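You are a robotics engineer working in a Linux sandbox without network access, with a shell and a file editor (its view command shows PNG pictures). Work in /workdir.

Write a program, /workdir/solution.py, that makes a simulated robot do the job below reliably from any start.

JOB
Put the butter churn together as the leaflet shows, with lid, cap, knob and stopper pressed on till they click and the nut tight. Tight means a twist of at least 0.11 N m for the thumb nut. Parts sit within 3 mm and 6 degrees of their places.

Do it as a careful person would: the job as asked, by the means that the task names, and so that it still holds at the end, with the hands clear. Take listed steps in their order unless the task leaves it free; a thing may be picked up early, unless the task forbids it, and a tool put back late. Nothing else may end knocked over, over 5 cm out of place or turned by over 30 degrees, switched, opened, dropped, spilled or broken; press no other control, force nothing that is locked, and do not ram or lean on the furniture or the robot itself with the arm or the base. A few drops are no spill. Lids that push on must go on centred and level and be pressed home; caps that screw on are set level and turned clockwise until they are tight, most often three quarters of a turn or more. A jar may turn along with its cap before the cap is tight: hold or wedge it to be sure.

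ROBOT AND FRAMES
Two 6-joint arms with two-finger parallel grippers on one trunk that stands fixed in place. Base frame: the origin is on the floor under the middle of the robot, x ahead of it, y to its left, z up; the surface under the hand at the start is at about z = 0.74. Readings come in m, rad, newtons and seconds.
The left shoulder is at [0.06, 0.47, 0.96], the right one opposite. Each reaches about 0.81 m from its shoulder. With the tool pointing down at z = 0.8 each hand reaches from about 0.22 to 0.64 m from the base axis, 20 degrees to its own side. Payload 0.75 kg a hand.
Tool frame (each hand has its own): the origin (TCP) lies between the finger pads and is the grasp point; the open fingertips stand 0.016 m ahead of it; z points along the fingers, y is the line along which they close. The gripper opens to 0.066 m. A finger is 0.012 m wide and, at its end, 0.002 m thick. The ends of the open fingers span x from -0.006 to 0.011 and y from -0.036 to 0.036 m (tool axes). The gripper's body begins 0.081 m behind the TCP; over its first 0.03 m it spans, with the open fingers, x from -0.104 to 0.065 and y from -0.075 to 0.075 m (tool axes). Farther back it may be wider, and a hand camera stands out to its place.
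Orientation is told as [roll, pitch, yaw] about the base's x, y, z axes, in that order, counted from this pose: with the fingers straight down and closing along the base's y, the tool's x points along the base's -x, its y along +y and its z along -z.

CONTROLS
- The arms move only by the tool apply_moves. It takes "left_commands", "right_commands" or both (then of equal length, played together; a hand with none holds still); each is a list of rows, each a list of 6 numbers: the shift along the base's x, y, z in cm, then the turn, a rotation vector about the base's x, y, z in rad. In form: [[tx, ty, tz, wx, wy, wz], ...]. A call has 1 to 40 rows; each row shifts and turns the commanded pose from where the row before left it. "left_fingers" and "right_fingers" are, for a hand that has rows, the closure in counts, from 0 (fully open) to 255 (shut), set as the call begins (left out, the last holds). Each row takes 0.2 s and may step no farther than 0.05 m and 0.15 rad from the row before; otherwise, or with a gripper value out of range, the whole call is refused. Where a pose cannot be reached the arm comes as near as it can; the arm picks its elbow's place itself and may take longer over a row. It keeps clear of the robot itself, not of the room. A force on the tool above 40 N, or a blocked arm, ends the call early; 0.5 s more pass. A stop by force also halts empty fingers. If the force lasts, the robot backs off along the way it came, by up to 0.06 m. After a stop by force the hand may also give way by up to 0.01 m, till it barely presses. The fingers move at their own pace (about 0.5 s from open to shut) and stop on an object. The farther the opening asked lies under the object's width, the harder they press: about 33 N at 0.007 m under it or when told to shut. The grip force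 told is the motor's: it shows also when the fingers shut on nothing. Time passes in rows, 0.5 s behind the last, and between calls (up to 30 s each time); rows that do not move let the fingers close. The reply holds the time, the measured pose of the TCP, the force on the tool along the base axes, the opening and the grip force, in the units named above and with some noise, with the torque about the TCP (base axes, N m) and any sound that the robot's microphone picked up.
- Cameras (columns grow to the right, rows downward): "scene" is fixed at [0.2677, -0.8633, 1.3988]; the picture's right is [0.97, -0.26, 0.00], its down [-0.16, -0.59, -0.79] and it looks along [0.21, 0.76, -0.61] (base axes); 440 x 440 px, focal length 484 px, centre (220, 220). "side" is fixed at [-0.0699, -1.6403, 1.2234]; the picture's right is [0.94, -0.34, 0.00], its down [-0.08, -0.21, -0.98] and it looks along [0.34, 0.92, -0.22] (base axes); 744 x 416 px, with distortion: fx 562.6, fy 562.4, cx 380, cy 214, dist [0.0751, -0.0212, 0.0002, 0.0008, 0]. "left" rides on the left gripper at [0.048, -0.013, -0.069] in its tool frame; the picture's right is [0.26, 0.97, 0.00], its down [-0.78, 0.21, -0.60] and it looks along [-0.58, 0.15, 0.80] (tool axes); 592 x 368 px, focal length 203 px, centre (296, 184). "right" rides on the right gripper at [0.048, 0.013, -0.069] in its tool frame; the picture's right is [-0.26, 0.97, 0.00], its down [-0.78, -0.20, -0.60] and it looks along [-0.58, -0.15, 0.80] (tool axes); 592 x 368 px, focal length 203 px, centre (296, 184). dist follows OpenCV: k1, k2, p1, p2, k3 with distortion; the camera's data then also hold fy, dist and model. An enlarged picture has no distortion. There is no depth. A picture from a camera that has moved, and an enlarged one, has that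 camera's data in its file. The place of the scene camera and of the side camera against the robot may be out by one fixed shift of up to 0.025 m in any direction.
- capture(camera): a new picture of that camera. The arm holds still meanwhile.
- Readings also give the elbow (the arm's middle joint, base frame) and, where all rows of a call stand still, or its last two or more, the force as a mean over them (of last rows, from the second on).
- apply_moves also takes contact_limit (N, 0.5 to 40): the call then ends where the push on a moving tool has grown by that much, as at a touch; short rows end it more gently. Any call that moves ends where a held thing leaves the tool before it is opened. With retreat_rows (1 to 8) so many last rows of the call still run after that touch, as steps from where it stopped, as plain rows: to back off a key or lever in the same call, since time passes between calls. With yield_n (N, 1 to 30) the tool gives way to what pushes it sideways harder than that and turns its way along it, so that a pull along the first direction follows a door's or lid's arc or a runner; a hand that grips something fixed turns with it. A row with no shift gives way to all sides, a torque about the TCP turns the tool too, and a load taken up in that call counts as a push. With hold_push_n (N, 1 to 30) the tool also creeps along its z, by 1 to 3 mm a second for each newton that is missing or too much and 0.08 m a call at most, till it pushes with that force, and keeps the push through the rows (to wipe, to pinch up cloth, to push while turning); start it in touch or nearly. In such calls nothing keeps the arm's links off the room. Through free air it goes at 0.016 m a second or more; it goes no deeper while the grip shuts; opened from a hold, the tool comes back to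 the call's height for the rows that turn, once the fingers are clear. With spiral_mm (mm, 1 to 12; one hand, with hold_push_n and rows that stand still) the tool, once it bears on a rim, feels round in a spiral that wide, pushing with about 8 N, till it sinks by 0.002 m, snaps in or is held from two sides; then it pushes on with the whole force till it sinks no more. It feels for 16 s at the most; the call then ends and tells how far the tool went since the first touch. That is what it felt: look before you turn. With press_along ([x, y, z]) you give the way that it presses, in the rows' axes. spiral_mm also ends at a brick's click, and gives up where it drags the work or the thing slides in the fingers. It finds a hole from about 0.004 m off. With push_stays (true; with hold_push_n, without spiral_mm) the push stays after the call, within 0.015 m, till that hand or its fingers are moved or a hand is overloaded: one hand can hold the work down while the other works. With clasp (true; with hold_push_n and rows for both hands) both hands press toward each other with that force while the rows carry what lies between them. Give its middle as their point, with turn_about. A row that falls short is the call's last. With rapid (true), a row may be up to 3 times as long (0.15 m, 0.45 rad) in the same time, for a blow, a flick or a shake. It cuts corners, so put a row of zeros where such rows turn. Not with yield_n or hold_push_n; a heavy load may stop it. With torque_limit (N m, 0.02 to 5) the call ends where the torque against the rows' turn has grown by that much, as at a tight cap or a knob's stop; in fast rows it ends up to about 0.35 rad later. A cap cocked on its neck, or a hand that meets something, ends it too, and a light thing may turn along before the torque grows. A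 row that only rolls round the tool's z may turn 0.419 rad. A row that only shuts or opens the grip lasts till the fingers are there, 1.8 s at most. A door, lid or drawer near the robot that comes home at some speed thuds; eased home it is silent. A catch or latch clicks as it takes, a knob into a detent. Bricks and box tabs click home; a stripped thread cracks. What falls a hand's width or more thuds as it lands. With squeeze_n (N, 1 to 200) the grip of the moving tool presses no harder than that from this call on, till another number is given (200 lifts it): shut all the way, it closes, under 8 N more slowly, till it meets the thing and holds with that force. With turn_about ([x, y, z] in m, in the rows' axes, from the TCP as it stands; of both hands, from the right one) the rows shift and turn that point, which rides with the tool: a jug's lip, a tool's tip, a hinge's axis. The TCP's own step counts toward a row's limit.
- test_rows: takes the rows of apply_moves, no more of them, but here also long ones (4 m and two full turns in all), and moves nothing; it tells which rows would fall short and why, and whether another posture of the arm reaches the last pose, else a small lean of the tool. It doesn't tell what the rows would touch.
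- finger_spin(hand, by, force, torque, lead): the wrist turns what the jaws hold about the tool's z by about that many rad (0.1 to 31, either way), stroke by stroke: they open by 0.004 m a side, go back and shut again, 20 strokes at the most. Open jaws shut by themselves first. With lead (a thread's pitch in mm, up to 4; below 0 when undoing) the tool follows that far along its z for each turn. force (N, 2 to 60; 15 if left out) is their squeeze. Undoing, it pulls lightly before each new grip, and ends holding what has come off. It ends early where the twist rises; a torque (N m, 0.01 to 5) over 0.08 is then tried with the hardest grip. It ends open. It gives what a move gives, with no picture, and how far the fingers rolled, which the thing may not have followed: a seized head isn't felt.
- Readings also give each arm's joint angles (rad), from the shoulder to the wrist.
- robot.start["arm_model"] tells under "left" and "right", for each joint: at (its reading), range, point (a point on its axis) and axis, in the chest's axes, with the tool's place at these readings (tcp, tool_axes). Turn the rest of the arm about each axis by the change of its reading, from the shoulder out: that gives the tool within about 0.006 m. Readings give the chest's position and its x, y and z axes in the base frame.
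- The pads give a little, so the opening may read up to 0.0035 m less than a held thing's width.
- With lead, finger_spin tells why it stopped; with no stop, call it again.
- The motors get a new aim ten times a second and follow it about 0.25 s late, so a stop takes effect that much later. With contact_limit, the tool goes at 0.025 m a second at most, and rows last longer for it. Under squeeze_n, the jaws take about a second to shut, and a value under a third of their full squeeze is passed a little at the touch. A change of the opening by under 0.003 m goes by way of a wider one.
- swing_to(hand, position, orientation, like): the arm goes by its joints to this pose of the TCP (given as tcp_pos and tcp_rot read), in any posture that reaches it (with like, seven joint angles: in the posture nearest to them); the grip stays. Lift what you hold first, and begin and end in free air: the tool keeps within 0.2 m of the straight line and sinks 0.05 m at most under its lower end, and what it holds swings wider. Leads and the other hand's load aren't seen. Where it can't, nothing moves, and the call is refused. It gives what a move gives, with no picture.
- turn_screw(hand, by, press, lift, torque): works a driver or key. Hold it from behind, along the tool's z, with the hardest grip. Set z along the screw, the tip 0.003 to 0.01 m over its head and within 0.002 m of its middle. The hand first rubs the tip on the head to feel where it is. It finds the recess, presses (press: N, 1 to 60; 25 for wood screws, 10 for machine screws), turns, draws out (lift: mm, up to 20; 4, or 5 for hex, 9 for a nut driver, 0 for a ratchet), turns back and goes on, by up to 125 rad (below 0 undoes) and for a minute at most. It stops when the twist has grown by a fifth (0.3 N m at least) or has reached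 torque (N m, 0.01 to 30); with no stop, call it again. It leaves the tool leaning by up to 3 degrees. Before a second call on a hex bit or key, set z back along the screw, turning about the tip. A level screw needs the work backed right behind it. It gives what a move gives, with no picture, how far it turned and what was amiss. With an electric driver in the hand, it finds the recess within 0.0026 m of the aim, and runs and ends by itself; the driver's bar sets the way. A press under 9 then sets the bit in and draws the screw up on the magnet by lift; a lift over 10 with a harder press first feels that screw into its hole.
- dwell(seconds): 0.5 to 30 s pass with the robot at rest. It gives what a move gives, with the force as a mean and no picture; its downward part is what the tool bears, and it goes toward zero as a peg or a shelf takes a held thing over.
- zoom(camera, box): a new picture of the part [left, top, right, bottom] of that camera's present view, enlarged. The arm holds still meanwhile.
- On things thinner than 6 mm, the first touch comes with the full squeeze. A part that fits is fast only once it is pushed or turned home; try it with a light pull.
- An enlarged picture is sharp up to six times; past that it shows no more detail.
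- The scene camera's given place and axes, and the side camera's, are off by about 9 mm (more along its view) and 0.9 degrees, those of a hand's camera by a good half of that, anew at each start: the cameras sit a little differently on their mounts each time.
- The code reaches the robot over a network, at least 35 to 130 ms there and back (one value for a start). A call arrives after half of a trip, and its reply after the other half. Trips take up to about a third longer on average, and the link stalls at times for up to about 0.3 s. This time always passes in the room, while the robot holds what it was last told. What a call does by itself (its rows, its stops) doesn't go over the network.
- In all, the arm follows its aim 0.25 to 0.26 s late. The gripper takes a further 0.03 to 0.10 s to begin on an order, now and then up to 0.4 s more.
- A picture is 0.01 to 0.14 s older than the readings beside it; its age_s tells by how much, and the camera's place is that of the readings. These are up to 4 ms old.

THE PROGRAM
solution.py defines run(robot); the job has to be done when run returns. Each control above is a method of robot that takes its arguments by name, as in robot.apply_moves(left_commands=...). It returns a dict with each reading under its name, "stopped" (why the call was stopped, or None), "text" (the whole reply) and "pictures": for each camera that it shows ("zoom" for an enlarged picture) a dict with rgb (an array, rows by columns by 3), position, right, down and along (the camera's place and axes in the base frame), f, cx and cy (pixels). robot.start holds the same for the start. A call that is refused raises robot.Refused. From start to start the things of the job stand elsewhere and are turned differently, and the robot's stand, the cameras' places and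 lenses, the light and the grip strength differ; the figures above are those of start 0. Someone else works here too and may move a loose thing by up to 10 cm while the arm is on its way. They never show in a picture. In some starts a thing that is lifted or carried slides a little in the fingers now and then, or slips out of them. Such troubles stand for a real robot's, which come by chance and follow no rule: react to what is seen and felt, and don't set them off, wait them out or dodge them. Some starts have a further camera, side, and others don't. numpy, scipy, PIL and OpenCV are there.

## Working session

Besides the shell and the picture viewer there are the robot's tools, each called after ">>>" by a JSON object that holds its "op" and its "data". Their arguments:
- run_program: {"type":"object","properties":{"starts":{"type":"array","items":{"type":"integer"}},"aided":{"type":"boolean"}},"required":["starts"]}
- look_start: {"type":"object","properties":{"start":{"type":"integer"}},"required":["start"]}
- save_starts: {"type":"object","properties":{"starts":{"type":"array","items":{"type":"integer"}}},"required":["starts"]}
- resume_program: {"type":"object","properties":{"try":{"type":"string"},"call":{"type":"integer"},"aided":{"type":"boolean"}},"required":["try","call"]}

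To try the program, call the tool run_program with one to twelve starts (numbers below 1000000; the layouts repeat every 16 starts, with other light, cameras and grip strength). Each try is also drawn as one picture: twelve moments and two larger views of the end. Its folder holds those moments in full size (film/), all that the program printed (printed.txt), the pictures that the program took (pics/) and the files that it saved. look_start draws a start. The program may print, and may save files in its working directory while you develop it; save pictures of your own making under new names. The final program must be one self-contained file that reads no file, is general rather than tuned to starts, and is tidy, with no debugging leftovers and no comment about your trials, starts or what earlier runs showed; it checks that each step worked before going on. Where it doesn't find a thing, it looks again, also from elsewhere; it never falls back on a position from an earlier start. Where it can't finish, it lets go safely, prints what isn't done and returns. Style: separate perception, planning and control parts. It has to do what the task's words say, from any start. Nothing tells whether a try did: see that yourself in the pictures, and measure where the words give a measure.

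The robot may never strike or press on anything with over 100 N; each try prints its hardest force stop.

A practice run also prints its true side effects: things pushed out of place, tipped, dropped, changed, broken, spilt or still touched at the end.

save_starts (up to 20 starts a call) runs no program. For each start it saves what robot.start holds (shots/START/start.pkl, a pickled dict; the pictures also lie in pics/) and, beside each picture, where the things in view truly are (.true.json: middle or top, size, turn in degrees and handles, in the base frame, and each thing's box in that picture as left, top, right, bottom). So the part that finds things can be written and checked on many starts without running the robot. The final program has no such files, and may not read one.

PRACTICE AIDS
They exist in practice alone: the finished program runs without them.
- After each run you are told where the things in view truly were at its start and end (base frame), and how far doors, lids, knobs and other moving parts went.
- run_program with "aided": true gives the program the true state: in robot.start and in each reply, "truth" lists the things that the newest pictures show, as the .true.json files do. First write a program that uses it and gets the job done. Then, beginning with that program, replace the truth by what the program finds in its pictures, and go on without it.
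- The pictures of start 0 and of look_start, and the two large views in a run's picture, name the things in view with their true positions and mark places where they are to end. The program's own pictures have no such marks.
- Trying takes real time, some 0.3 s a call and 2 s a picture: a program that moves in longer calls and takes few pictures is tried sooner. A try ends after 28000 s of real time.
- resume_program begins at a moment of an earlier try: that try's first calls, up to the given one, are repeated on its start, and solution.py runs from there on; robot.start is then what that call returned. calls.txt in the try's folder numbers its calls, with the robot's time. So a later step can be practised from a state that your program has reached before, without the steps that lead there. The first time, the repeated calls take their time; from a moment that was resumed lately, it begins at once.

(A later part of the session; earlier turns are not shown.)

```bash
cd /workdir && sed -n 1,300p src/g_job.py
```

```text
# =============================================================================
# The job
# =============================================================================

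class Scout:
    """Searches the table for parts with the hand cameras, patch by patch."""

    ROWS = (0.48, 0.24, 0.0, -0.24, -0.48)
    PATCHES = [np.array([x, y, BOARD]) for y in ROWS for x in (0.42, 0.6, 0.76)]
    FRONT = [np.array([0.27, y, BOARD]) for y in ROWS[::-1]]

    def __init__(self, hands, room):
        self.hands, self.room = hands, room

    def tours(self, parts):
        """Lists of (patch, the hand's roll): outward from where a part was last seen, then again from aside."""
        hints = [np.r_[self.room.last_seen[part][:2], BOARD] for part in parts if part in self.room.last_seen]
        sides = (np.pi / 2, -np.pi / 2)
        if len(parts) == 1 and hints:
            patches = sorted(self.PATCHES + self.FRONT, key=lambda patch: norm(patch - hints[0]))
            yield [(hints[0], 0.0)]
            yield [(hints[0], roll) for roll in sides]
            for first in range(0, len(patches), 4):
                yield [(patch, 0.0) for patch in patches[first:first + 4]]
        else:
            yield [(patch, 0.0) for patch in self.PATCHES]
            yield [(patch, 0.0) for patch in self.FRONT]
        for roll in sides:
            yield [(patch, roll) for patch in self.PATCHES + self.FRONT]

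    def find(self, parts):
        """Puts the parts into the room."""
        merits = dict.fromkeys(parts, 0.0)
        for tour in self.tours(parts):
            surveys = [survey for survey in itertools.starmap(self.survey, tour) if survey]
            for part in (part for part in parts if merits[part] < LIKELY):
                fit = self.pick_out(part, surveys, {other: frame for other, frame in self.room.places.items()
                                                    if merits.get(other, SURE) >= LIKELY})
                if fit.merit > max(FOUND, merits[part]):
                    merits[part] = fit.merit
                    self.room.update(part, fit.frame)
            if min(merits.values()) >= LIKELY:
                return
        if min(merits.values()) < FOUND:
            raise Setback("not found: " + ", ".join(part.name for part in parts if merits[part] < FOUND))

    def pick_out(self, part, surveys, known):
        """The best fit of a part in the surveys; a doubtful one gets a closer look."""
        best, mistaken = Fit(pose()), []
        while best.merit < LIKELY and len(mistaken) < min(3, len(surveys)):
            fit = search(part, surveys, known, mistaken)
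            log('scout', part.name, f'{fit.score:.2f} {fit.colour:.2f} m{fit.merit:.2f} n{fit.count}', fmt(fit.frame), TD(part, fit.frame), f'cpu {time.process_time():.0f}')  #dev
            mistaken.append(carry(fit.frame, part.middle))
            hand = 0.1 < fit.merit < SURE and self.look_at(mistaken[-1], 0.0)
            if hand:
                fit = settled(part, hand.identify(part, fit.frame, 0.035))
                log('closer', part.name, f'{fit.score:.2f} {fit.colour:.2f} m{fit.merit:.2f} n{fit.count}', fmt(fit.frame), TD(part, fit.frame), f'v{DEV["n"]}')  #dev
            best = max(best, fit, key=lambda fit: fit.merit)
        return best

    def find_churn(self):
        """Finds the churn anew after it has been moved: by its lid, or before that by the jar."""
        part = LID if LID in self.room.built else JAR
        frame, level = self.room.places[part], TABLE + seat_of(LID)[2, 3] * (part is LID)
        for roll in (0.0, np.pi / 2, -np.pi / 2):
            survey = self.survey(np.r_[frame[:2, 3], level + 0.005], roll)
            fit = search(part, [survey] if survey else [], {}, [], level)
            log('churn', part.name, f'{fit.score:.2f} m{fit.merit:.2f}', fmt(fit.frame), TD(part, fit.frame))  #dev
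            if fit.merit > FOUND:
                return self.room.update(part, spun(heading((fit.frame if part is LID else frame)[:3, 0]), fit.frame[:3, 3]))

    def look_at(self, point, roll):
        """Brings the nearest free hand to where its camera sees a point; gives that hand."""
        def effort(hand):
            return hand.part is not None, hand.body.reach(point) - 0.03 * (hand.pose[1, 3] * hand.side < 0.4)

        return next((hand for hand in sorted(self.hands, key=effort) if hand.look_at(point, roll)), None)

    def survey(self, patch, roll):
        hand = self.look_at(patch, roll)
        view = hand and hand.camera.view(patch + circle(8) * 0.17)
        SURVEY(view, patch, hand)  #dev
        return view and Survey(view, patch + Z * 0.005, 0.16)


class Job:
    """The leaflet's steps. Each is checked, and tried again from where things stand if it has not worked."""

    ATTEMPTS = 7
    WORK_SPOT = np.array([0.275, 0.0])
    LID_TURN = np.pi
    WRIST_ROLL, TIGHT = 2.85, 0.25

    def __init__(self, robot):
        self.link, self.room = Link(robot), Room()
        self.hands = [Hand(self.link, name, self.room) for name in ("left", "right")]
        self.hands[0].partner, self.hands[1].partner = self.hands[::-1]
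        self.scout = Scout(self.hands, self.room)
        self.worker = self.hands[0]
        self.clicks_before = {}

    def work(self):
        self.attempt(self.prepare)
        steps = {JAR: self.stand_jar, PADDLE: self.stand_paddle, LID: self.fit_lid, GEAR: self.fit_gear,
                 CAP: self.fit_cap, WHEEL: self.fit_wheel, NUT: self.fit_nut, KNOB: self.fit_knob,
                 STOPPER: self.fit_stopper}
        for part in PARTS:
            if part in self.room.done: continue  #dev
            log('=====', part.name)  #dev
            self.attempt(steps[part])
            self.room.done.append(part)
            checkpoint(part.name, self)  #dev

    def attempt(self, step):
        setback = None
        for number in range(self.ATTEMPTS):
            try:
                if setback:
                    self.recover(setback, number)
                return step()
            except MISHAPS as newest:
                log('SETBACK', newest, '' if isinstance(newest, Setback) else 'CRASH ' + traceback.format_exc()); TR(*DEV['truth'])  #dev
                setback = newest
        raise setback

    def recover(self, setback, number):
        """Draws back and finds out where things are. A part that has failed twice in one grip is set down."""
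        self.regain()
        if isinstance(setback, Missing) and setback.part in self.room.built:
            self.scout.find_churn()
        elif isinstance(setback, Missing):
            self.room.lose(setback.part, self.room.places[setback.part][:3, 3])
        elif number % 3 == 0 and self.worker.part not in (None, PADDLE):
            self.put_aside(self.worker)

    def regain(self):
        for hand in (self.worker, self.worker.partner):
            try:
                hand.regain()
            except MISHAPS as setback:
                print("while drawing back:", setback)

    def withdraw(self):
        """Sets down whatever is still held and takes both hands away."""
        for hand in (self.worker, self.worker.partner):
            for _ in range(3):
                try:
                    if hand.holds():
                        self.put_aside(hand)
                    hand.park()
                    break
                except MISHAPS:
                    self.regain()

    def prepare(self):
        for hand in sorted(self.hands, key=lambda hand: -abs(hand.pose[1, 3])):
            hand.park()
        for hand in self.hands:
            if not hand.calibrate():
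                raise Setback(f"the {hand.name} camera does not see its fingers")
        self.scout.find([part for part in (LID, JAR, PADDLE, WHEEL, STOPPER, GEAR, KNOB, CAP, NUT)
                         if part not in self.room.places])
        log('SURVEY', [(p.name, TD(p, f)) for p, f in self.room.places.items()])  #dev
        checkpoint('survey', self)  #dev

    # ---- moves that the steps share ----

    def put_aside(self, hand):
        spots = [(x, y * hand.side) for x in (0.3, 0.34, 0.26) for y in (0.25, 0.3, 0.35, 0.2)]
        hand.set_down(self.room.free_spot(spots, hand.part.size / 2 + 0.06))

    def take(self, part):
        """Gives a hand that holds the part."""
        if self.worker.part not in (None, part):
            self.put_aside(self.worker)
        if self.worker.part is None:
            if part not in self.room.places:
                self.scout.find([part])
            point = self.room.places[part][:3, 3]
            self.worker = min(self.hands, key=lambda hand: (hand.best_grip(part)[0], hand.body.reach(point)))
            self.worker.pick(part)
        return self.worker

    def fetch(self, part):
        """Gives a hand that holds the part in a way in which it can be fitted, if need be after a new grip."""
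        for _ in range(4):
            hand = self.take(part)
            if hand.grip.ready and part.allows(hand.lean(), 3.5 * DEG):
                return hand
            self.put_aside(hand)
        raise Setback(f"the {part.name} cannot be held straight")

    def seat(self, part, spin=0.0):
        return self.room.places[SEATS[part][0]] @ seat_of(part, spin)

    def look_at_churn(self, hand, near, part):
        """Measures the churn, and what the part sits on, from a good place near the given pose of the hand."""
        base = SEATS[part][0]
        main = base if base is JAR else LID
        sights = [(main, Z * 0.06), (base, seat_of(part)[:3, 3])]
        hand.travel(hand.viewpoint(near, *sights))
        hand.sight(main, 0.02)
        hand.sight(main, 0.004)
        if WHEEL in self.room.built:
            self.inspect(hand, WHEEL)

    def bring(self, part, spins, hover, roll=0.0):
        """Lines the part up so high over its seat; gives the hand and the part's turn there."""
        room, hand = self.room, self.fetch(part)
        seats = [self.seat(part, spin) @ inverse(hand.held) for spin in spins]
        spin = spins[hand.best_of(seats, part.width + 0.012, hover + 0.03, roll=roll)]
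        above = self.seat(part, spin)
        above[2, 3] = max(above[2, 3] + hover + 0.02, room.top_of_churn() + 0.017)
        self.look_at_churn(hand, above @ inverse(hand.held), part)
        hand.check_load()
        if not part.allows(hand.lean(), 6.5 * DEG):
            raise Setback(f"the {part.name} has turned in the fingers")
        over = shifted(self.seat(part, spin), Z * hover) @ inverse(hand.held)
        hand.arm.rebase()
        hand.move(shifted(over, Z * (hand.pose[2, 3] - over[2, 3])), over)
        return hand, spin

    def put_on(self, part, spins, hover, rest, wriggle=0.0, roll=0.0):
        """Brings the part onto its seat, to within the height rest. Teeth and squares are wriggled into each other."""
        hand, spin = self.bring(part, spins, hover, roll)
        base = SEATS[part][0]

        def aim():
            hand.track(base)
            return shifted(self.seat(part, spin), Z * hover)

        for _ in range(3):
            hand.line_up(aim)
            self.clicks_before[part] = self.link.clicks
            for twist in np.array([0, 1, -1, 2, -2, 3, -3] if wriggle else [0]) * wriggle:
                hand.lower(shifted(self.seat(part, spin + twist), Z * THREAD_LENGTH * (part is NUT)))
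                hand.check_load()
                hand.track(base)
                offset = (inverse(self.seat(part, spin)) @ hand.load)[:3, 3]
                log('  REL', part.name, fmt(inverse(self.seat(part, spin)) @ hand.load)); TR(part.name)  #dev
                if offset[2] < rest and norm(offset[:2]) < 3 * MM:
                    return hand
                if offset[2] > hover - 6 * MM and part is not GEAR:
                    break
            hand.move(hand.hand_for(shifted(self.seat(part, spin), Z * (hover + 0.004))), pace=0.004)
        raise Setback(f"the {part.name} does not go on")

    def inspect(self, hand, part):
        """Measures a part on the churn; gives its offset from its seat."""
        seat, believed = self.seat(part), self.room.places[part]
        turn_there = heading((inverse(seat) @ believed)[:3, 0])
        guess = shifted(seat @ spun(turn_there), Z * (believed[2, 3] - seat[2, 3]) * (part is NUT))
        fit = hand.measure(part, spun_poses(part, guess), 0.004, freedom=(3 * MM, 0.03, 0.2))
        offset = inverse(seat) @ fit.frame
        log('  INSPECT', part.name, f'{fit.score:.2f} {fit.colour:.2f} n{fit.count}', fmt(offset), f'v{DEV["n"]}'); TR(part.name)  #dev
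        if fit.merit < FOUND:
            raise Missing(part)
        self.room.places[part] = fit.frame
        return offset[:3, 3]

    def sits(self, hand, part, height):
        """Whether the part is seen in its seat, to within a height. A doubt is settled by a look from a better place."""
        for better in (False, True):
            try:
                if better:
                    self.look_at_churn(hand, shifted(hand.pose, Z * 0.01), part)
                else:
                    hand.track(JAR if part is PADDLE else LID)
                offset = self.inspect(hand, part)
                if norm(offset[:2]) < 2.5 * MM and offset[2] < height:
                    return True
            except Setback:
                if better:
                    raise
        return False

    def confirm(self, hand, part, height=1.8 * MM):
        """Counts a part to the churn if it is seen in its seat."""
        if not self.sits(hand, part, height):
            raise Setback(f"the {part.name} does not sit in its place")
        self.room.built.append(part)

    def press_from_above(self, hand, part, point, opening, forces):
        """Presses a part home with the fingertips on a point of it, till it clicks."""
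        def tips_at(height, spin):
            return pose(carry(self.room.places[part], point) + Z * height, tool_rotation(0, 0, spin)) @ pose(-FINGERTIP)

        spin = ALL_ROUND[hand.best_of([tips_at(0.003, spin) for spin in ALL_ROUND], opening, without=[PADDLE])]
        hand.travel(tips_at(0.045, spin), opening=opening)
        hand.sight(LID, 0.015)
        hand.move(tips_at(0.012, spin))

        def goal():
            hand.sight(LID, 0.005)
            return tips_at(0.003, spin)

        hand.steer(goal, np.array([1.2, 1.2, 2.0]))
        hand.arm.rebase()
```

```bash
cd /workdir && sed -n 300,600p src/g_job.py; cat src/dev.py
```

```text
        hand.arm.rebase()
        hand.move(tips_at(-0.002, spin), pace=0.002)
        hand.press_home(self.clicks_before[part], forces)
        hand.move(tips_at(0.045, spin))
        if self.link.clicks == self.clicks_before[part]:
            raise Setback(f"the {part.name} has not clicked")

    def snap_on(self, part, hover):
        """Puts on a round part that clicks: first pressed in the grip, then if need be from above."""
        if part not in self.room.built:
            hand = self.put_on(part, ALL_ROUND, hover, 0.4 * hover)
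            try:
                hand.press_home(self.clicks_before[part], (6, 9, 12, 15, 18))
            finally:
                hand.let_go()
            self.confirm(hand, part, 0.4 * hover)
        if self.link.clicks == self.clicks_before[part]:
            self.press_from_above(self.worker, part, Z * part.height, 0.005, (10, 14, 18, 22))
        if not self.sits(self.worker, part, 2.2 * MM):
            raise Setback(f"the {part.name} is not pressed home")

    # ---- the steps ----

    def stand_jar(self):
        """Clears the spot where both hands can work from straight above, and stands the jar there."""
        room, spot = self.room, self.WORK_SPOT
        for part in PARTS[1:]:
            if part in room.places and room.distance(part, spot) < (0.08 if part is PADDLE else 0.125):
                self.put_aside(self.take(part))
        hand = self.fetch(JAR)
        hand.set_down(spot)
        frame = hand.sight(JAR, 0.015)
        if angle_between(frame[:3, 2], Z) > 3 * DEG or norm(frame[:2, 3] - spot) > 0.02:
            raise Setback("the jar does not stand level on its spot")
        room.built.append(JAR)

    def stand_paddle(self):
        """Fingers that lean far would come to lie on the jar's rim: they let go once the foot is in the socket."""
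        hand = self.fetch(PADDLE)

        def over_socket(height):
            return pose(carry(self.room.places[JAR], seat_of(PADDLE)[:3, 3]) + Z * height, rotation)

        rotation = np.eye(3)
        rotation = hand.placing([over_socket(0) @ spun(spin) for spin in ALL_ROUND], 0.14, [JAR])[:3, :3]
        self.look_at_churn(hand, over_socket(0.142) @ inverse(hand.held), PADDLE)
        hand.check_load()
        hand.arm.rebase()
        hand.move(shifted(hand.hand_for(over_socket(0.0)), Z * (hand.load[2, 3] - over_socket(0.0)[2, 3])),
                  hand.hand_for(over_socket(0.105)))
        hand.sight(JAR, 0.008)
        hand.arm.rebase()
        hand.move(hand.hand_for(over_socket(0.102)), hand.hand_for(over_socket(0.042)))
        hand.check_load()

        def aim():
            hand.sight(JAR, 0.006)
            return over_socket(0.02)

        hand.line_up(aim, 1.5)
        if hand.lower(over_socket(9 * MM * (hand.lean() > 52 * DEG))) > 5 * MM:
            raise Setback("the paddle does not go into its socket")
        hand.let_go(0.03)
        self.confirm(hand, PADDLE, 3 * MM)

    def fit_lid(self):
        if LID not in self.room.built:
            self.lay_lid()
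        self.press_from_above(self.worker, LID, Z * 15.2 * MM, 0.017, (10, 14, 17, 20, 23))
        self.measure_square(self.worker)

    def lay_lid(self):
        """The lid hides the jar, so the jar is measured from two places aside, and its place inferred for between."""
        room, hand = self.room, self.fetch(LID)
        turned = turn(Z * self.LID_TURN)

        def hand_at(point, height):
            return hand.hand_for(pose(point + Z * height, turned))

        over = hand_at(room.places[JAR][:3, 3], 0.172)
        aside = min(circle(12), key=lambda way: sum(hand.doubt_from(shifted(over, way * offset), JAR, Z * JAR.height)
                                                    for offset in (0.11, 0.055)))
        hand.travel(shifted(over, aside * 0.11))
        hand.check_load()
        hand.sight(JAR, 0.02)
        self.inspect(hand, PADDLE)
        seen = [[carry(room.places[part], Z * part.height) for part in (JAR, PADDLE)]]
        hand.move(shifted(over, aside * 0.055))
        hand.sight(JAR, 0.008)
        seen.append([carry(room.places[part], Z * part.height) for part in (JAR, PADDLE)])
        rim, pin = 2 * np.array(seen[1]) - np.array(seen[0])
        log('seen', np.array(seen) * 1e3, rim * 1e3, pin * 1e3)  #dev
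        hand.move(hand_at(pin, 0.012))
        hand.line_up(lambda: pose(pin + Z * 0.004, turned), 1.5)
        hand.move(hand_at(pin, -0.012), pace=0.003)
        hand.line_up(lambda: pose(rim + Z * 0.004, turned), 1.2)
        self.clicks_before[LID] = self.link.clicks
        hand.lower(pose(rim - Z * 0.009, turned))
        hand.check_load()
        log('  REL lid', (hand.load[:3, 3] - rim) * 1e3, fmt(hand.load)); TR('lid', 'jar', 'paddle')  #dev
        if hand.load[2, 3] > rim[2] - 0.0015 or angle_between(hand.load[:3, 2], Z) > 3 * DEG:
            raise Setback("the lid does not go into the jar")
        hand.let_go()
        room.update(JAR, shifted(room.places[JAR], room.places[LID][:3, 3] - self.seat(LID)[:3, 3]))
        room.built.append(LID)

    def measure_square(self, hand):
        """Finds how the square on the paddle's shaft is turned, where it stands out of the lid."""
        lid = hand.sight(LID, 0.008)
        foot = pose(carry(lid, seat_of(PADDLE)[:3, 3] - seat_of(LID)[:3, 3]), self.room.places[PADDLE][:3, :3])
        foot = spun(heading(foot[:3, 0]), foot[:3, 3])
        view = hand.camera.view(carry(foot, SHAFT_END.creases[::5, :3]), 0.004)
        fits = [fit_pose(SHAFT_END, foot @ spun(angle), [view], MM, (0.7 * MM, 1e-4, 0.2))
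                for angle in np.array([0, -15, 15, -30, 30, 45]) * DEG]
        fit = max(fits, key=lambda fit: fit.score + 0.04 * (fit is fits[0]))
        log('  square', [(round(f.score, 2), round(heading(f.frame[:3, 0]) / DEG)) for f in fits]); SHOW(view, SHAFT_END, fit); TR('paddle', 'lid')  #dev
        if fit.score < 0.25:
            raise Setback("the paddle's shaft does not show in the lid")
        self.room.places[PADDLE] = fit.frame

    def turn_on_lid(self, part):
        return heading((inverse(self.room.places[LID]) @ self.room.places[part])[:3, 0])

    def fit_gear(self):
        hand = self.put_on(GEAR, self.turn_on_lid(PADDLE) + np.arange(4) * np.pi / 2, 0.021, 1.5 * MM, 8 * DEG)
        hand.let_go()
        self.confirm(hand, GEAR)

    def fit_cap(self):
        self.snap_on(CAP, 0.012)
        self.inspect(self.worker, GEAR)

    def fit_wheel(self):
        hand = self.put_on(WHEEL, meshing_turns(self.turn_on_lid(GEAR)), 0.045, 1.5 * MM, 3 * DEG)
        hand.let_go()
        self.confirm(hand, WHEEL)

    def fit_nut(self):
        """Runs the nut down stroke by stroke and tightens it, while the other hand holds the churn by its filler."""
        if NUT in self.room.built:
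            self.return_to_nut(self.worker)
        else:
            self.start_nut()
        hand, holder = self.worker, self.worker.partner
        try:
            self.roll_back(hand)
            self.hold_churn(holder)
            self.run_down(hand)
        finally:
            hand.arm.grip(NUT.width + 0.012, 3)
            hand.back_off(Z * 0.03)
            holder.arm.grip(0.046)
            holder.back_off(-0.06 * holder.pose[:3, 2])
        holder.park()
        if not self.sits(hand, NUT, 1.5 * MM):
            raise Setback("the nut is stuck above its seat")

    def start_nut(self):
        hand = self.put_on(NUT, ALL_ROUND, 0.0135, THREAD_LENGTH + 1.3 * MM, roll=-1.2)
        self.room.places[NUT], hand.part = hand.load, None
        self.room.built.append(NUT)
        hand.arm.relax()
        self.stroke(hand)

    def round_nut(self, rotation, height=0.0):
        """The hand's pose with the fingertips on both sides of the nut, or so high above that."""
        return pose(self.room.places[NUT][:3, 3] + Z * (height + 0.005 + FINGERTIP[2]), rotation)

    def return_to_nut(self, hand):
        rotations = [tool_rotation(0, 0, spin) for spin in ALL_ROUND]
        rotation = rotations[hand.best_of(list(map(self.round_nut, rotations)), NUT.width + 0.012, without=[NUT])]
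        hand.arm.grip(NUT.width + 0.012)
        self.look_at_churn(hand, self.round_nut(rotation, 0.04), NUT)
        self.inspect(hand, NUT)
        hand.arm.rebase()
        hand.move(self.round_nut(rotation, 0.04), self.round_nut(rotation, 0.015))
        hand.track(NUT)
        hand.arm.rebase()
        hand.move(self.round_nut(rotation), pace=0.004)

    def hold_churn(self, hand):
        """Grips the filler's neck from the far side, leaning clear of the hand at the nut."""
        rotation, seen = tool_rotation(-140 * DEG * hand.side, 65 * DEG, np.pi), self.room.places[LID]

        def at_neck(back=0.0, up=0.0):
            neck = carry(self.room.places[LID], np.array([FILLER, 0, 22.5]) * MM)
            return pose(neck + Z * up - rotation @ (FINGERTIP + Z * (back - 0.004)), rotation)

        def goal():
            hand.sight(LID, 0.005)
            return at_neck()

        hand.travel(at_neck(0.06, 0.01), opening=0.046, alone=False)
        for back, up, radius in ((0.03, 0.005, 0.025), (0.0, 0.003, 0.008)):
            hand.sight(LID, radius)
            hand.arm.rebase()
            hand.move(at_neck(back, up), pace=0.005)
        hand.steer(goal, np.array([1.5, 1.5, 2.0]))
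        hand.arm.relax()
        hand.arm.grip(0.034, 2)
        hand.arm.grip(0.0, 5)
        self.room.update(LID, seen)
        if abs(hand.arm.width - 0.027) > 0.004:
            raise Setback("the filler's neck is not in the grip")

    def run_down(self, hand):
        def goal():
            hand.track(NUT)
            return self.round_nut(turn_onto(hand.pose[:3, 2], -Z) @ hand.pose[:3, :3])

        for _ in range(12):
            hand.steer(goal, np.array([1.0, 1.2, 1.5]))
            hand.arm.relax()
            hand.arm.grip(0.0, 5)
            if abs(hand.arm.width - NUT.width) > 0.003:
                raise Setback("the nut is not in the grip")
            if self.stroke(hand) and self.tighten(hand):
                return
            self.roll_back(hand)
        raise Setback("the nut does not get tight")

    def stroke(self, hand):
        """Turns the nut as far as the wrist goes; tells whether the twist rose before that."""
        before = hand.arm.q[5]
        stopped = hand.arm.roll(self.WRIST_ROLL - before, 0.08, 0.0007, torque_limit=0.08)
        height = max(0.0, (self.room.places[NUT] - self.seat(NUT))[2, 3]
                     - THREAD_PITCH * (hand.arm.q[5] - before) / (2 * np.pi))
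        self.room.places[NUT] = shifted(self.seat(NUT), Z * height)
        log('  stroke', stopped, hand.arm.q[5], hand.arm.twisting, round(height * 1e3, 1))  #dev
        return stopped

    def roll_back(self, hand):
        hand.arm.grip(NUT.width + 0.012, 3)
        hand.arm.roll(-self.WRIST_ROLL - hand.arm.q[5])

    def tighten(self, hand):
        """Turns on in small steps till the twist reads well over what is asked plus the wrist's own friction."""
        hand.arm.relax()
        twists = []
        for _ in range(10):
            hand.arm.roll(0.035, 0.02)
            twists.append(hand.arm.twisting)
            if len(twists) > 3 and np.mean(twists[-2:]) > self.TIGHT:
                break
        log('  tighten', np.array(twists), hand.arm.width); hand.camera.view(); TR('nut', 'lid')  #dev
        hand.arm.roll(-0.02)
        return max(np.convolve(twists, [0.5, 0.5])) > 0.8 * self.TIGHT

    def fit_knob(self):
        self.snap_on(KNOB, 0.02)

    def fit_stopper(self):
        self.snap_on(STOPPER, 0.014)


def run(robot):
    robot = Spy(robot)  #dev
    if RESUME: robot.start = Unpick(open(RESUME, 'rb')).load()['start']  #dev
    job = Job(robot)
    job = DEVJOB(job, robot)  #dev
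    try:
        job.work()
    except MISHAPS as setback:
        print("stopped:", setback)
        job.regain()
    job.withdraw()
    missing = [part.name for part in PARTS if part not in job.room.done]
    print("not done: " + ", ".join(missing) if missing else "the churn is put together")
    FINAL(job)  #dev


import pickle, time, os, io, traceback
np.set_printoptions(suppress=True, linewidth=200, precision=2)
LOG=open('log.txt','w') if os.path.exists('.link') else None
DEV={'n':0,'robot':None,'truth':{},'t':0,'calls':0}
def log(*a): print(f"[{DEV['calls']} {DEV['t']:.0f}s]",*a,file=LOG,flush=True)
class Spy:
    def __init__(s,r): s.r=r; s.start=r.start; s.Refused=r.Refused; DEV['robot']=s; s.note(r.start)
    def note(s,x):
        for t in x.get('truth',[]):
            if 'yaw' in t and 'board' not in t['name']: DEV['truth'][t['name'].split()[-1]]=t
        DEV['t']=x.get('time',DEV['t'])
        return x
    def __getattr__(s,k):
        f=getattr(s.r,k)
        def g(**kw):
            x=s.note(f(**kw)); DEV['calls']+=1
            if x.get('stopped') or x.get('heard'): log('  >',k,x.get('stopped'),'HEARD',x.get('heard'))
            return x
        return g
def TR(*names):
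    for n in names:
        t=DEV['truth'].get(n)
        if t: log('   truth',n,t['centre'],t.get('yaw'),'tilt',t.get('tilt'),t.get('foot_top_z'))
def TD(part,frame):
    t=DEV['truth'].get(part.name)
    if not t: return ''
    c=carry(frame,part.middle+(X*.0153 if part is WHEEL else 0))
    return f"err{((c-t['centre'])*1e3).round().astype(int)} T{t.get('tilt')}"
def SHOW(view,shape,fit):
    DEV['n']+=1
    if not LOG: return
    im=(255*(view.rgb/255.)**.8).astype(np.uint8)
    _,px,n=view.edges(shape,fit.frame)
    for p,m in zip(px,n):
        t=np.array([m[1],-m[0]])*1.2
        cv2.line(im,tuple(((p-t)*16).round().astype(int)),tuple(((p+t)*16).round().astype(int)),(255,0,255),1,cv2.LINE_AA,4)
    cv2.putText(im,f"{DEV['n']} c{DEV['calls']} s{fit.score:.2f} c{fit.colour:.2f} n{fit.count}",(4,im.shape[0]-6),0,.6,(255,255,0),2)
    cv2.imwrite(f"v{DEV['n']:03d}.jpg",im[...,::-1],[1,80])
    if DEV.get('keep'): pickle.dump((view.rgb,view.f,view.centre,view.camera,view.screens and [(s.__dict__,f) for s,f in view.screens],shape.__dict__,fit.frame,fit.score),open(f"v{DEV['n']:03d}.pkl",'wb'))
def SURVEY(view,patch,hand):
    if not LOG or not view: return
    cv2.imwrite(f"s{DEV['calls']:03d}.jpg",view.rgb[...,::-1],[1,85])
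    pickle.dump(dict(rgb=view.rgb,f=view.f,centre=view.centre,camera=view.camera,hand=view.hand,width=hand.arm.width,patch=patch,truth=DEV['truth']),open(f"s{DEV['calls']:03d}.pkl",'wb'))
def fmt(T): return f"{(T[:3,3]*1e3).round(1)} tilt {angle_between(T[:3,2],Z)/DEG:.1f} yaw {heading(T[:3,0])/DEG:.1f}"
BYNAME={p.name:p for p in PARTS}
class Pick(pickle.Pickler):
    def persistent_id(s,o): return o.name if isinstance(o,Part) else None
class Unpick(pickle.Unpickler):
    def persistent_load(s,n): return BYNAME[n]
def checkpoint(name,job):
    st={'room':job.room.__dict__,'dev':{k:DEV[k] for k in('truth','calls','n')},'start':dict(DEV['robot'].start),'clicks':job.link.clicks,
        'job':{k:v for k,v in job.__dict__.items() if k not in('link','room','hands','scout','worker') and not callable(v)},'worker':job.hands.index(job.worker),
        'H':[dict(arm={a:b for a,b in h.arm.__dict__.items() if a not in('robot','body')},mount=h.camera.mount,lean=h.camera.lean,part=h.part,held=h.held,grip=None) for h in job.hands]}
    Pick(open(f'ck_{name}.pkl','wb')).dump(st); log('CHECKPOINT',name,'call',DEV['calls'],f'cpu {time.process_time():.0f}')
def DEVJOB(job,robot):
    if RESUME:
        st=Unpick(open(RESUME,'rb')).load(); robot.start=st['start']; DEV.update(st['dev']); job=Job(robot)
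        job.room.__dict__.update(st['room']); job.__dict__.update(st['job']); job.link.clicks=st['clicks']; job.worker=job.hands[st['worker']]
        for h,d in zip(job.hands,st['H']):
            h.arm.__dict__.update(d['arm']); h.camera.mount=d['mount']; h.camera.lean=d['lean']; h.part=d['part']; h.held=d['held']
        job.prepare=lambda:None
    if UNTIL=='survey': job.work=lambda:job.attempt(job.prepare); job.withdraw=lambda:None
    if UNTIL=='views':
        job.scout.find=lambda parts:[job.scout.survey(p,0.0) for p in Scout.PATCHES+Scout.FRONT]; job.work=lambda:job.attempt(job.prepare); job.withdraw=lambda:None
    return job
def FINAL(job): log('END',[p.name for p in job.room.done],f'cpu {time.process_time():.0f}')
```

```bash
cd /workdir && cat src/b2_parts.py src/c2_search.py
```

```text
FULL_OPENING = 0.066
FINGERTIP = np.array([3.0, 0, 16.0]) * MM
TABLE, BOARD, GROUND = 0.74, 0.748, 0.744

# Distances in mm: the lid's post and filler from its middle, the crank's pin from the wheel's.
POST, FILLER, CRANK = 38.0, -34.0, 50.7
GEAR_TEETH, WHEEL_TEETH = 12, 26
JAR_RINGS = np.array([54.1, 42.2])


def finger_ring(z, opening, side):
    """Corners of a finger's section, in mm."""
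    back = 16 - z
    near, far, inner, outer = 8 + 0.198 * back, -1.94 - 0.358 * back, 0.101 * back - 0.1, 1.63 + 0.446 * back
    return [(x, side * (opening / MM / 2 + y), z)
            for x, y in ((near, inner), (near, outer), (far, outer), (far, inner))]


def jaws(opening):
    """The two fingers in the tool's frame."""
    shape = Shape()
    for side in (-1, 1):
        shape.taper(finger_ring(16, opening, side), finger_ring(-22, opening, side), "black")
        shape.solid(finger_ring(-21, opening, side) + finger_ring(-42, opening, side))
        shape.solid([(x, side * (opening / MM / 2 + y), z) for y in (6.2, 31) for x, z in
                     ((-24, -41), (20, -39), (26.5, -45), (28, -52), (24, -58), (20, -80), (-25, -80))])
    return shape


def jar_shape():
    shape = Shape().lathe([(55.5, 1), (55.5, 130), (51.6, 130)], solid=False)
    shape.lathe([(radius, 0) for radius in JAR_RINGS], solid=False)
    return shape.lathe([(11.1, 7.3), (11.1, 23.3), (8.3, 23.3), (5.2, 20.1), (5.2, 8)], "ivory", faint=(4,))


def shaft_end_shape(step):
    """The square and the pin at the top of the paddle."""
    shape = Shape().prism(box(-3.2, 3.2, 3.2), 129.8, 139.3, step=step)
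    return shape.lathe([(2.6, 139.3), (2.6, 145.6), (1.7, 147.8), (0, 147.8)])


def paddle_shape():
    shape = shaft_end_shape(1.5).lathe([(0, 0), (3.5, 0), (5, 2), (5, 129.8), (2.5, 129.8)], "steel", faint=(2, 4))
    for k, (low, high) in enumerate([(23.7, 50.7), (57.9, 84.7)] * 2):
        shape.prism(box(6, 41, 2.75) @ turn(Z * k * np.pi / 2)[:2, :2].T, low, high, "wood", step=3.5)
    return shape


def lid_shape():
    shape = Shape().lathe([(48.5, 0), (51, 8.2), (58, 8.2), (58, 14.2), (12, 14.2)], "red", faint=(4,))
    shape.lathe([(11.5, 15.2), (5.3, 15.2), (5.3, 5)], "brass", faint=(2,))
    shape.lathe([(13.9, 14.2), (13.9, 25.8), (10, 25.8), (10, 5)], "red", at=(FILLER, 0), faint=(3,))
    shape.lathe([(11, 14.2), (11, 16.2), (5, 16.2)], "red", at=(POST, 0), faint=(2,))
    return shape.lathe([(5, 16.2), (5, 47.3), (4, 47.3), (4, 55.5), (3, 57.6), (0, 57.6)], "steel", at=(POST, 0))


def gear_shape():
    shape = Shape().lathe([(0, 0), (9.33, 0), (9.33, 9.5), (5.5, 9.5)], "brass", faint=(3,))
    shape.teeth(GEAR_TEETH, 15 * DEG, [(9.33, 1.3), (12, 1.1), (13.8, 0.4)], 0.1, 9.4)
    return shape.prism(box(-3.55, 3.55, 3.55), 0, 9.5, step=0.9, hole=True)


def wheel_shape():
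    shape = Shape().lathe([(0, 0), (23.5, 0), (23.5, 9.6), (11, 9.6), (11, 30.2), (5.35, 30.2), (5.35, 9)],
                          "ivory", faint=(6,))
    shape.teeth(WHEEL_TEETH, 0.0, [(23.5, 1.3), (26, 1.25), (28, 0.35)], 0.2, 9.4)
    shape.prism(box(9, 58.1, 7), 25.6, 29.6, "ivory", hidden=(3,))
    return shape.lathe([(3.4, 29.6), (3.4, 45.1), (2.3, 46.1), (0, 46.1)], "steel", at=(CRANK, 0))


def turned_shape(material, *profile, faint=()):
    return Shape().lathe(profile, material, faint=faint)


class Hold:
    """A place to grip a part, in mm: the point on which the fingertips close, and the width there.

    They close along the part's y, turned by one of the turns (degrees, each with its cost) or by half a round more.
    A round part has no turns.
    """

    def __init__(self, point, width, turns=None):
        self.point, self.width = np.array(point) * MM, width * MM
        self.turns = turns and [((angle + half) * DEG, cost) for angle, cost in turns.items() for half in (0, 180)]


class Part:
    """A loose thing: its looks, its bulk as cylinders (x, y, radius, low, high), and where it can be held.

    mark is the height and the radius of its most telling patch, which is of the given material.
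    period is the turn after which it looks the same, 0 for a round thing; lies is its tilt once it has fallen over.
    leans is the range of the fingers' angle to its axis (degrees) in which it can be put in its place.
    """

    def __init__(self, name, shape, bulk, material, mark, *holds, period=0.0, lies=None, leans=(-10, 10)):
        self.name, self.shape, self.material, self.period, self.lies = name, shape, material, period, lies
        self.bulk, self.mark, self.holds, self.width = np.array(bulk) * MM, np.array(mark) * MM, holds, holds[0].width
        self.leans = np.array(leans) * DEG
        self.corners = shape.creases[ConvexHull(shape.creases[:, :3]).vertices, :3]
        self.hull = np.vstack([circle(12 if r < 0.02 else 24) * r + (x, y, z) for x, y, r, low, high in self.bulk
                               for z in np.linspace(low, high, 2 + int((high - low) / 0.03))])
        self.height = self.hull[:, 2].max()
        self.middle = np.array([0, 0, self.height / 2])
        self.size = float(np.ptp(self.hull, axis=0).max())

    def lowest(self, frame):
        return carry(frame, self.corners)[:, 2].min()

    def highest(self, frame):
        return carry(frame, self.corners)[:, 2].max()

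    def allows(self, lean, excess):
        return self.leans[0] - excess < lean < self.leans[1] + excess

    def distance(self, points):
        """The least distance from points in the part's frame to its bulk, below 0 inside."""
        out = np.linalg.norm(points[:, None, :2] - self.bulk[:, :2], axis=2) - self.bulk[:, 2]
        up = np.maximum(self.bulk[:, 3] - points[:, 2:], points[:, 2:] - self.bulk[:, 4])
        return np.min(np.hypot(np.maximum(out, 0), np.maximum(up, 0)) + np.minimum(np.maximum(out, up), 0))


JAR = Part("jar", jar_shape(), [(0, 0, 56, 0, 130)], "ivory", (0, 25), Hold((0, 53.7, 108), 4), leans=(-60, 60))
PADDLE = Part("paddle", paddle_shape(), [(0, 0, 5, 0, 148), (0, 0, 41, 23, 83)], "wood", (54, 22),
              Hold((0, 0, 121), 10), period=np.pi, lies=110, leans=(-20, 70))
LID = Part("lid", lid_shape(), [(0, 0, 58, 0, 15), (POST, 0, 5, 15, 58), (FILLER, 0, 14, 15, 26)], "red", (14, 50),
           Hold((POST, 0, 32), 10, {90 + off: abs(off) / 20 for off in range(-90, 90, 10)}), period=2 * np.pi)
GEAR = Part("gear", gear_shape(), [(0, 0, 13.8, 0, 9.5)], "brass", (6, 12),
            Hold((0, 0, 2.5), 27, dict.fromkeys(range(0, 180, 30), 0)), period=np.pi / 2)
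CAP = Part("cap", turned_shape("black", (0, 0), (8, 0), (8, 11), (6, 13), (0, 13)),
           [(0, 0, 8, 0, 13)], "black", (7, 8), Hold((0, 0, 3.5), 16), lies=90)
WHEEL = Part("wheel", wheel_shape(),
             [(0, 0, 28, 0, 9.5), (0, 0, 11, 9, 30), *((x, 0, 7, 25, 29.6) for x in (13, 21, 29, 37, 45, 52)),
              (CRANK, 0, 3.4, 30, 46)], "ivory", (12, 26),
             Hold((0, 0, 15), 22, {off: abs(off) / 40 for off in range(-20, 21, 10)}),
             Hold((CRANK, 0, 33.5), 7, {90 + off: 2 + abs(off) / 60 for off in range(-90, 90, 10)}), period=2 * np.pi)
NUT = Part("nut", turned_shape("steel", (0, 0), (12.5, 0), (13.5, 1), (13.5, 11), (12.5, 12), (4.35, 12), (4.35, 2),
                               faint=(6,)),
           [(0, 0, 13.5, 0, 12)], "steel", (7, 13), Hold((0, 0, 4), 26), leans=(0, 0))
KNOB = Part("knob", turned_shape("wood", (0, 0), (9.5, 0), (9.5, 30), (7.5, 32), (0, 32)),
            [(0, 0, 9.5, 0, 32)], "wood", (16, 12), Hold((0, 0, 16), 19), lies=90)
STOPPER = Part("stopper", turned_shape("blue", (0, 0), (8, 0), (9.8, 4), (9.8, 10), (13, 10), (13, 19.9), (11, 22),
                                       (0, 22), faint=(2,)),
               [(0, 0, 10, 0, 10), (0, 0, 13, 10, 22)], "blue", (14, 13), Hold((0, 0, 12.5), 26), lies=70)
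PARTS = [JAR, PADDLE, LID, GEAR, CAP, WHEEL, NUT, KNOB, STOPPER]
SHAFT_END = shaft_end_shape(0.7)

# Where each part's origin belongs: on which other part, and where in that one's frame (mm).
SEATS = {PADDLE: (JAR, (0, 0, 8)), LID: (JAR, (0, 0, 122)), GEAR: (LID, (0, 0, 15.5)), CAP: (LID, (0, 0, 26.1)),
         WHEEL: (LID, (POST, 0, 16.2)), NUT: (LID, (POST, 0, 47.5)), KNOB: (WHEEL, (CRANK, 0, 29.6)),
         STOPPER: (LID, (FILLER, 0, 15.8))}
THREAD_LENGTH, THREAD_PITCH = 6.9 * MM, 1.25 * MM
# The round parts that, once on, never shift against another one, with their places in its frame (mm).
RIDERS = {LID: {part: SEATS[part][1] for part in (CAP, NUT, STOPPER)}, WHEEL: {NUT: (0, 0, 31.3)}}


def seat_of(part, spin=0.0):
    return spun(spin, np.array(SEATS[part][1]) * MM)




# The merit from which a fit counts as the part, and that from which no other stance or place is tried.
FOUND, LIKELY, SURE = 0.27, 0.42, 0.55

# Hue in degrees, its tolerance, and the least and greatest saturation of each coloured material.
HUES = {"red": (0, 14, 0.36, 1.0), "blue": (213, 22, 0.42, 1.0), "green": (138, 35, 0.22, 1.0),
        "wood": (28, 10, 0.33, 0.78), "brass": (42, 13, 0.62, 1.0), "ivory": (36, 22, 0.10, 0.36)}


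def ramp(values, low, high):
    return np.clip((values - low) / (high - low), 0, 1)


def material_maps(rgb):
    """For each material, how well each pixel's colour suits it."""
    hue, saturation, value = cv2.split(cv2.cvtColor(rgb.astype(np.float32) / 255, cv2.COLOR_RGB2HSV))
    maps = {name: ramp(np.abs(wrap(hue - middle, 360)), 1.5 * width, 0.7 * width) * ramp(value, 0.06, 0.14)
            * ramp(saturation, low - 0.06, low + 0.04) * ramp(saturation, high + 0.1, high)
            for name, (middle, width, low, high) in HUES.items()}
    maps["ivory"] = np.maximum(maps["ivory"], 0.75 * ramp(saturation, 0.25, 0.15)) * ramp(value, 0.25, 0.45)
    maps["black"] = ramp(value, 0.36, 0.2) * ramp(saturation * value, 0.12, 0.05)
    maps["steel"] = ramp(saturation, 0.35, 0.2) * ramp(value, 0.12, 0.25)
    return np.array([maps[name] for name in MATERIALS])


def direction_maps(view):
    """For each of eight directions, how clear an edge with that normal lies near each pixel."""
    across, down = (cv2.Sobel(view.blurred(0.7), cv2.CV_32F, *order) / 4 for order in ((1, 0), (0, 1)))
    xx, yy, xy = (np.mean(a * b, axis=2) for a, b in ((across, across), (down, down), (across, down)))
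    power, angle = np.hypot(xx - yy, 2 * xy), np.arctan2(2 * xy, xx - yy) / 2
    clear = power / (power + max(0.05, 2.5 * np.sqrt(np.median(power))) ** 2)
    maps = [(clear * np.cos(angle - k * np.pi / 8) ** 12).astype(np.float32) for k in range(8)]
    return np.array([0.5 * m + 0.5 * cv2.dilate(m, np.ones((3, 3))) for m in maps])


def aimed(view, point, scale, half):
    """The view turned toward a point, at so many pixels per metre there and so many to each side."""
    rotation = turn_onto(view.camera[:3, 2], point - view.eye) @ view.camera[:3, :3]
    f = scale * norm(point - view.eye)
    source, target = (np.array([[a, 0, c[0]], [0, a, c[1]], [0, 0, 1]])
                      for a, c in ((view.f, view.centre), (f, (half, half))))
    warp = source @ view.camera[:3, :3].T @ rotation @ np.linalg.inv(target)
    smooth = cv2.GaussianBlur(view.rgb, (0, 0), max(0.3, 0.4 * view.scale(point) / scale))
    rgb = cv2.warpPerspective(smooth, warp, (2 * half + 1,) * 2, flags=cv2.INTER_LINEAR | cv2.WARP_INVERSE_MAP,
                              borderMode=cv2.BORDER_REPLICATE)
    return View({"rgb": rgb, "f": f, "cx": half + 0.5, "cy": half + 0.5}, pose(view.eye, rotation))


def slide(shape, guesses, view, radius, grain):
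    """Slides each guessed pose across the view; gives (score, pose) at its best place, best first."""
    outlines = []
    for guess in guesses:
        points, _, _ = view.edges(shape, guess)
        outlines.append(carry(guess, points))
    shown = np.vstack(outlines)
    if len(shown) < 8:
        return []
    middle = (shown.min(axis=0) + shown.max(axis=0)) / 2
    scale = min(1 / grain, view.scale(middle))
    travel = int(radius * scale) + 1
    size = int(np.linalg.norm(shown - middle, axis=1).max() * scale * 1.3) + 2
    local = aimed(view, middle, scale, travel + size)
    local.screens = view.screens
    maps = np.concatenate([direction_maps(local), material_maps(local.rgb)])
    windows = np.lib.stride_tricks.sliding_window_view(maps, (2 * travel + 1,) * 2, axis=(1, 2))
    offsets = np.hypot(*np.mgrid[-travel:travel + 1, -travel:travel + 1]) / travel
    results = []
    for guess in guesses:
        _, pixels, normals = local.edges(shape, guess)
        spots, materials = shape.patches(carry(inverse(guess), view.eye))
        seen = local.shows(carry(guess, spots))
        directions = np.round(np.arctan2(normals[:, 1], normals[:, 0]) * 8 / np.pi).astype(int) % 8
        scores = -0.05 * offsets ** 2
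        for weight, layers, places in ((0.7, directions, pixels),
                                       (0.3, 8 + materials[seen], local.project(carry(guess, spots[seen])))):
            some = np.random.default_rng(0).permutation(len(layers))[:300]
            if len(some):
                columns, rows = np.clip(np.round(places[some]).astype(int) - travel, 0, 2 * size).T
                scores = scores + weight * windows[layers[some], rows, columns].mean(axis=0)
        row, column = np.unravel_index(np.argmax(scores), scores.shape)
        ray = local.ray(local.centre + (column - travel, row - travel))
        results.append((scores[row, column], turned_about(guess, turn_onto(middle - view.eye, ray), view.eye)))
    return sorted(results, key=lambda result: -result[0])


class Survey:
    """A view spread out on a level, in which the patches that may be parts are picked out."""

    STEP = 2 * MM

    def __init__(self, view, middle, radius):
        offsets = np.arange(-radius, radius, self.STEP)
        self.view = view
        self.points = np.dstack([*np.meshgrid(middle[0] + offsets, middle[1] + offsets),
                                 np.full((len(offsets),) * 2, middle[2])])
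        self.free = view.shows(self.points.reshape(-1, 3)).reshape(self.points.shape[:2])
        smooth = cv2.GaussianBlur(view.rgb, (0, 0), max(0.4, 0.3 * view.scale(middle) * self.STEP))
        rgb = cv2.remap(smooth, view.project(self.points).astype(np.float32), None, cv2.INTER_LINEAR,
                        borderMode=cv2.BORDER_REPLICATE)
        self.materials = dict(zip(MATERIALS, material_maps(rgb)))
        self.tones, ground = (np.log(image + np.float32(20)) for image in (rgb, cv2.medianBlur(rgb, 35)))
        self.contrast = ramp(np.abs(self.tones - ground).max(axis=2), 0.04, 0.2)
        self.inside = ndimage.binary_erosion(self.free, iterations=2)

    def blobs(self, material, radius):
        """How much more of a material there is at each place than round it."""
        suits = self.materials[material]
        if material in ("ivory", "steel"):
            suits = 0.3 * (1 - self.materials["green"]) + 0.7 * np.maximum(suits, 0.6 * self.materials["steel"])
            suits = suits * self.contrast
        inner, outer = (cv2.GaussianBlur((suits * self.inside).astype(np.float32), (0, 0), share * radius / self.STEP,
                                         borderType=cv2.BORDER_CONSTANT) for share in (0.6, 1.3))
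        return inner - outer

    def rings(self, radii):
        """How well edges follow circles of these radii round each place."""
        across, down = (cv2.Sobel(self.tones.mean(axis=2), cv2.CV_32F, *order) / 4 for order in ((1, 0), (0, 1)))
        edges = (across + 1j * down) ** 2
        edges *= self.inside / (np.abs(edges) + 0.05 ** 2)
        reach = int(max(radii) / self.STEP) + 4
        offsets = np.add.outer(1j * np.arange(-reach, reach + 1), np.arange(-reach, reach + 1))
        kernel = sum(np.exp(-0.5 * (np.abs(offsets) - radius / self.STEP) ** 2) for radius in radii)
        return signal.fftconvolve(edges, kernel / kernel.sum() * np.exp(-2j * np.angle(offsets)), "same").real

    def patches(self, part):
        """The places where the part's mark may be, as (strength, point). The glass shows by the rings of its foot."""
        strength = self.rings(JAR_RINGS * MM) if part is JAR else self.blobs(part.material, part.mark[1])
        peaks = (strength > 0.07) & (strength == ndimage.maximum_filter(strength, int(3 * part.mark[1] / self.STEP)))
        level = self.points[0, 0, 2] + part.mark[0] - 0.01
        return [(float(value), self.view.on_level(self.view.project(point), level))
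                for value, point in zip(strength[peaks], self.points[peaks])]

    def share(self, material, points):
        """How much of the ground at the points is of a material."""
        cells = np.round((np.asarray(points)[:, :2] - self.points[0, 0, :2]) / self.STEP).astype(int)
        columns, rows = np.clip(cells, 0, len(self.free) - 1).T
        free = self.free[rows, columns]
        return float(self.materials[material][rows, columns][free].mean()) if free.any() else 0.0


def standing_poses(part, point):
    """The part upright, turned every way, with its mark at a point."""
    return [spun(angle, point - Z * part.mark[0]) for angle in np.arange(0, part.period or DEG, 10 * DEG)]


def spun_poses(part, frame, most=7.5 * DEG):
    """The part turned either way, by so much at most."""
    most, step = min(most, part.period / 2), (2.5 if most < 10 * DEG else 5) * DEG
    return [frame @ spun(k * step) for k in sorted(range(-round(most / step), round(most / step) + 1), key=abs)]


def leaning_poses(part, frame, angles, count=6):
    """The part tipped about its mark by these angles (degrees) in all directions."""
    pivot = carry(frame, Z * part.mark[0])
    return [turned_about(frame, turn(way * angle * DEG), pivot) for angle in angles for way in circle(count)]


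def fallen_poses(part, point):
    """The part on its side, with its mark over a point that was found for it standing."""
    spins = np.arange(0, part.period or DEG, 45 * DEG)
    poses = [frame for spin in spins
             for frame in leaning_poses(part, spun(spin, point - Z * part.mark[0]), [part.lies], 24)]
    return [shifted(frame, Z * (point[2] - part.mark[0] - part.lowest(frame))) for frame in poses]
```

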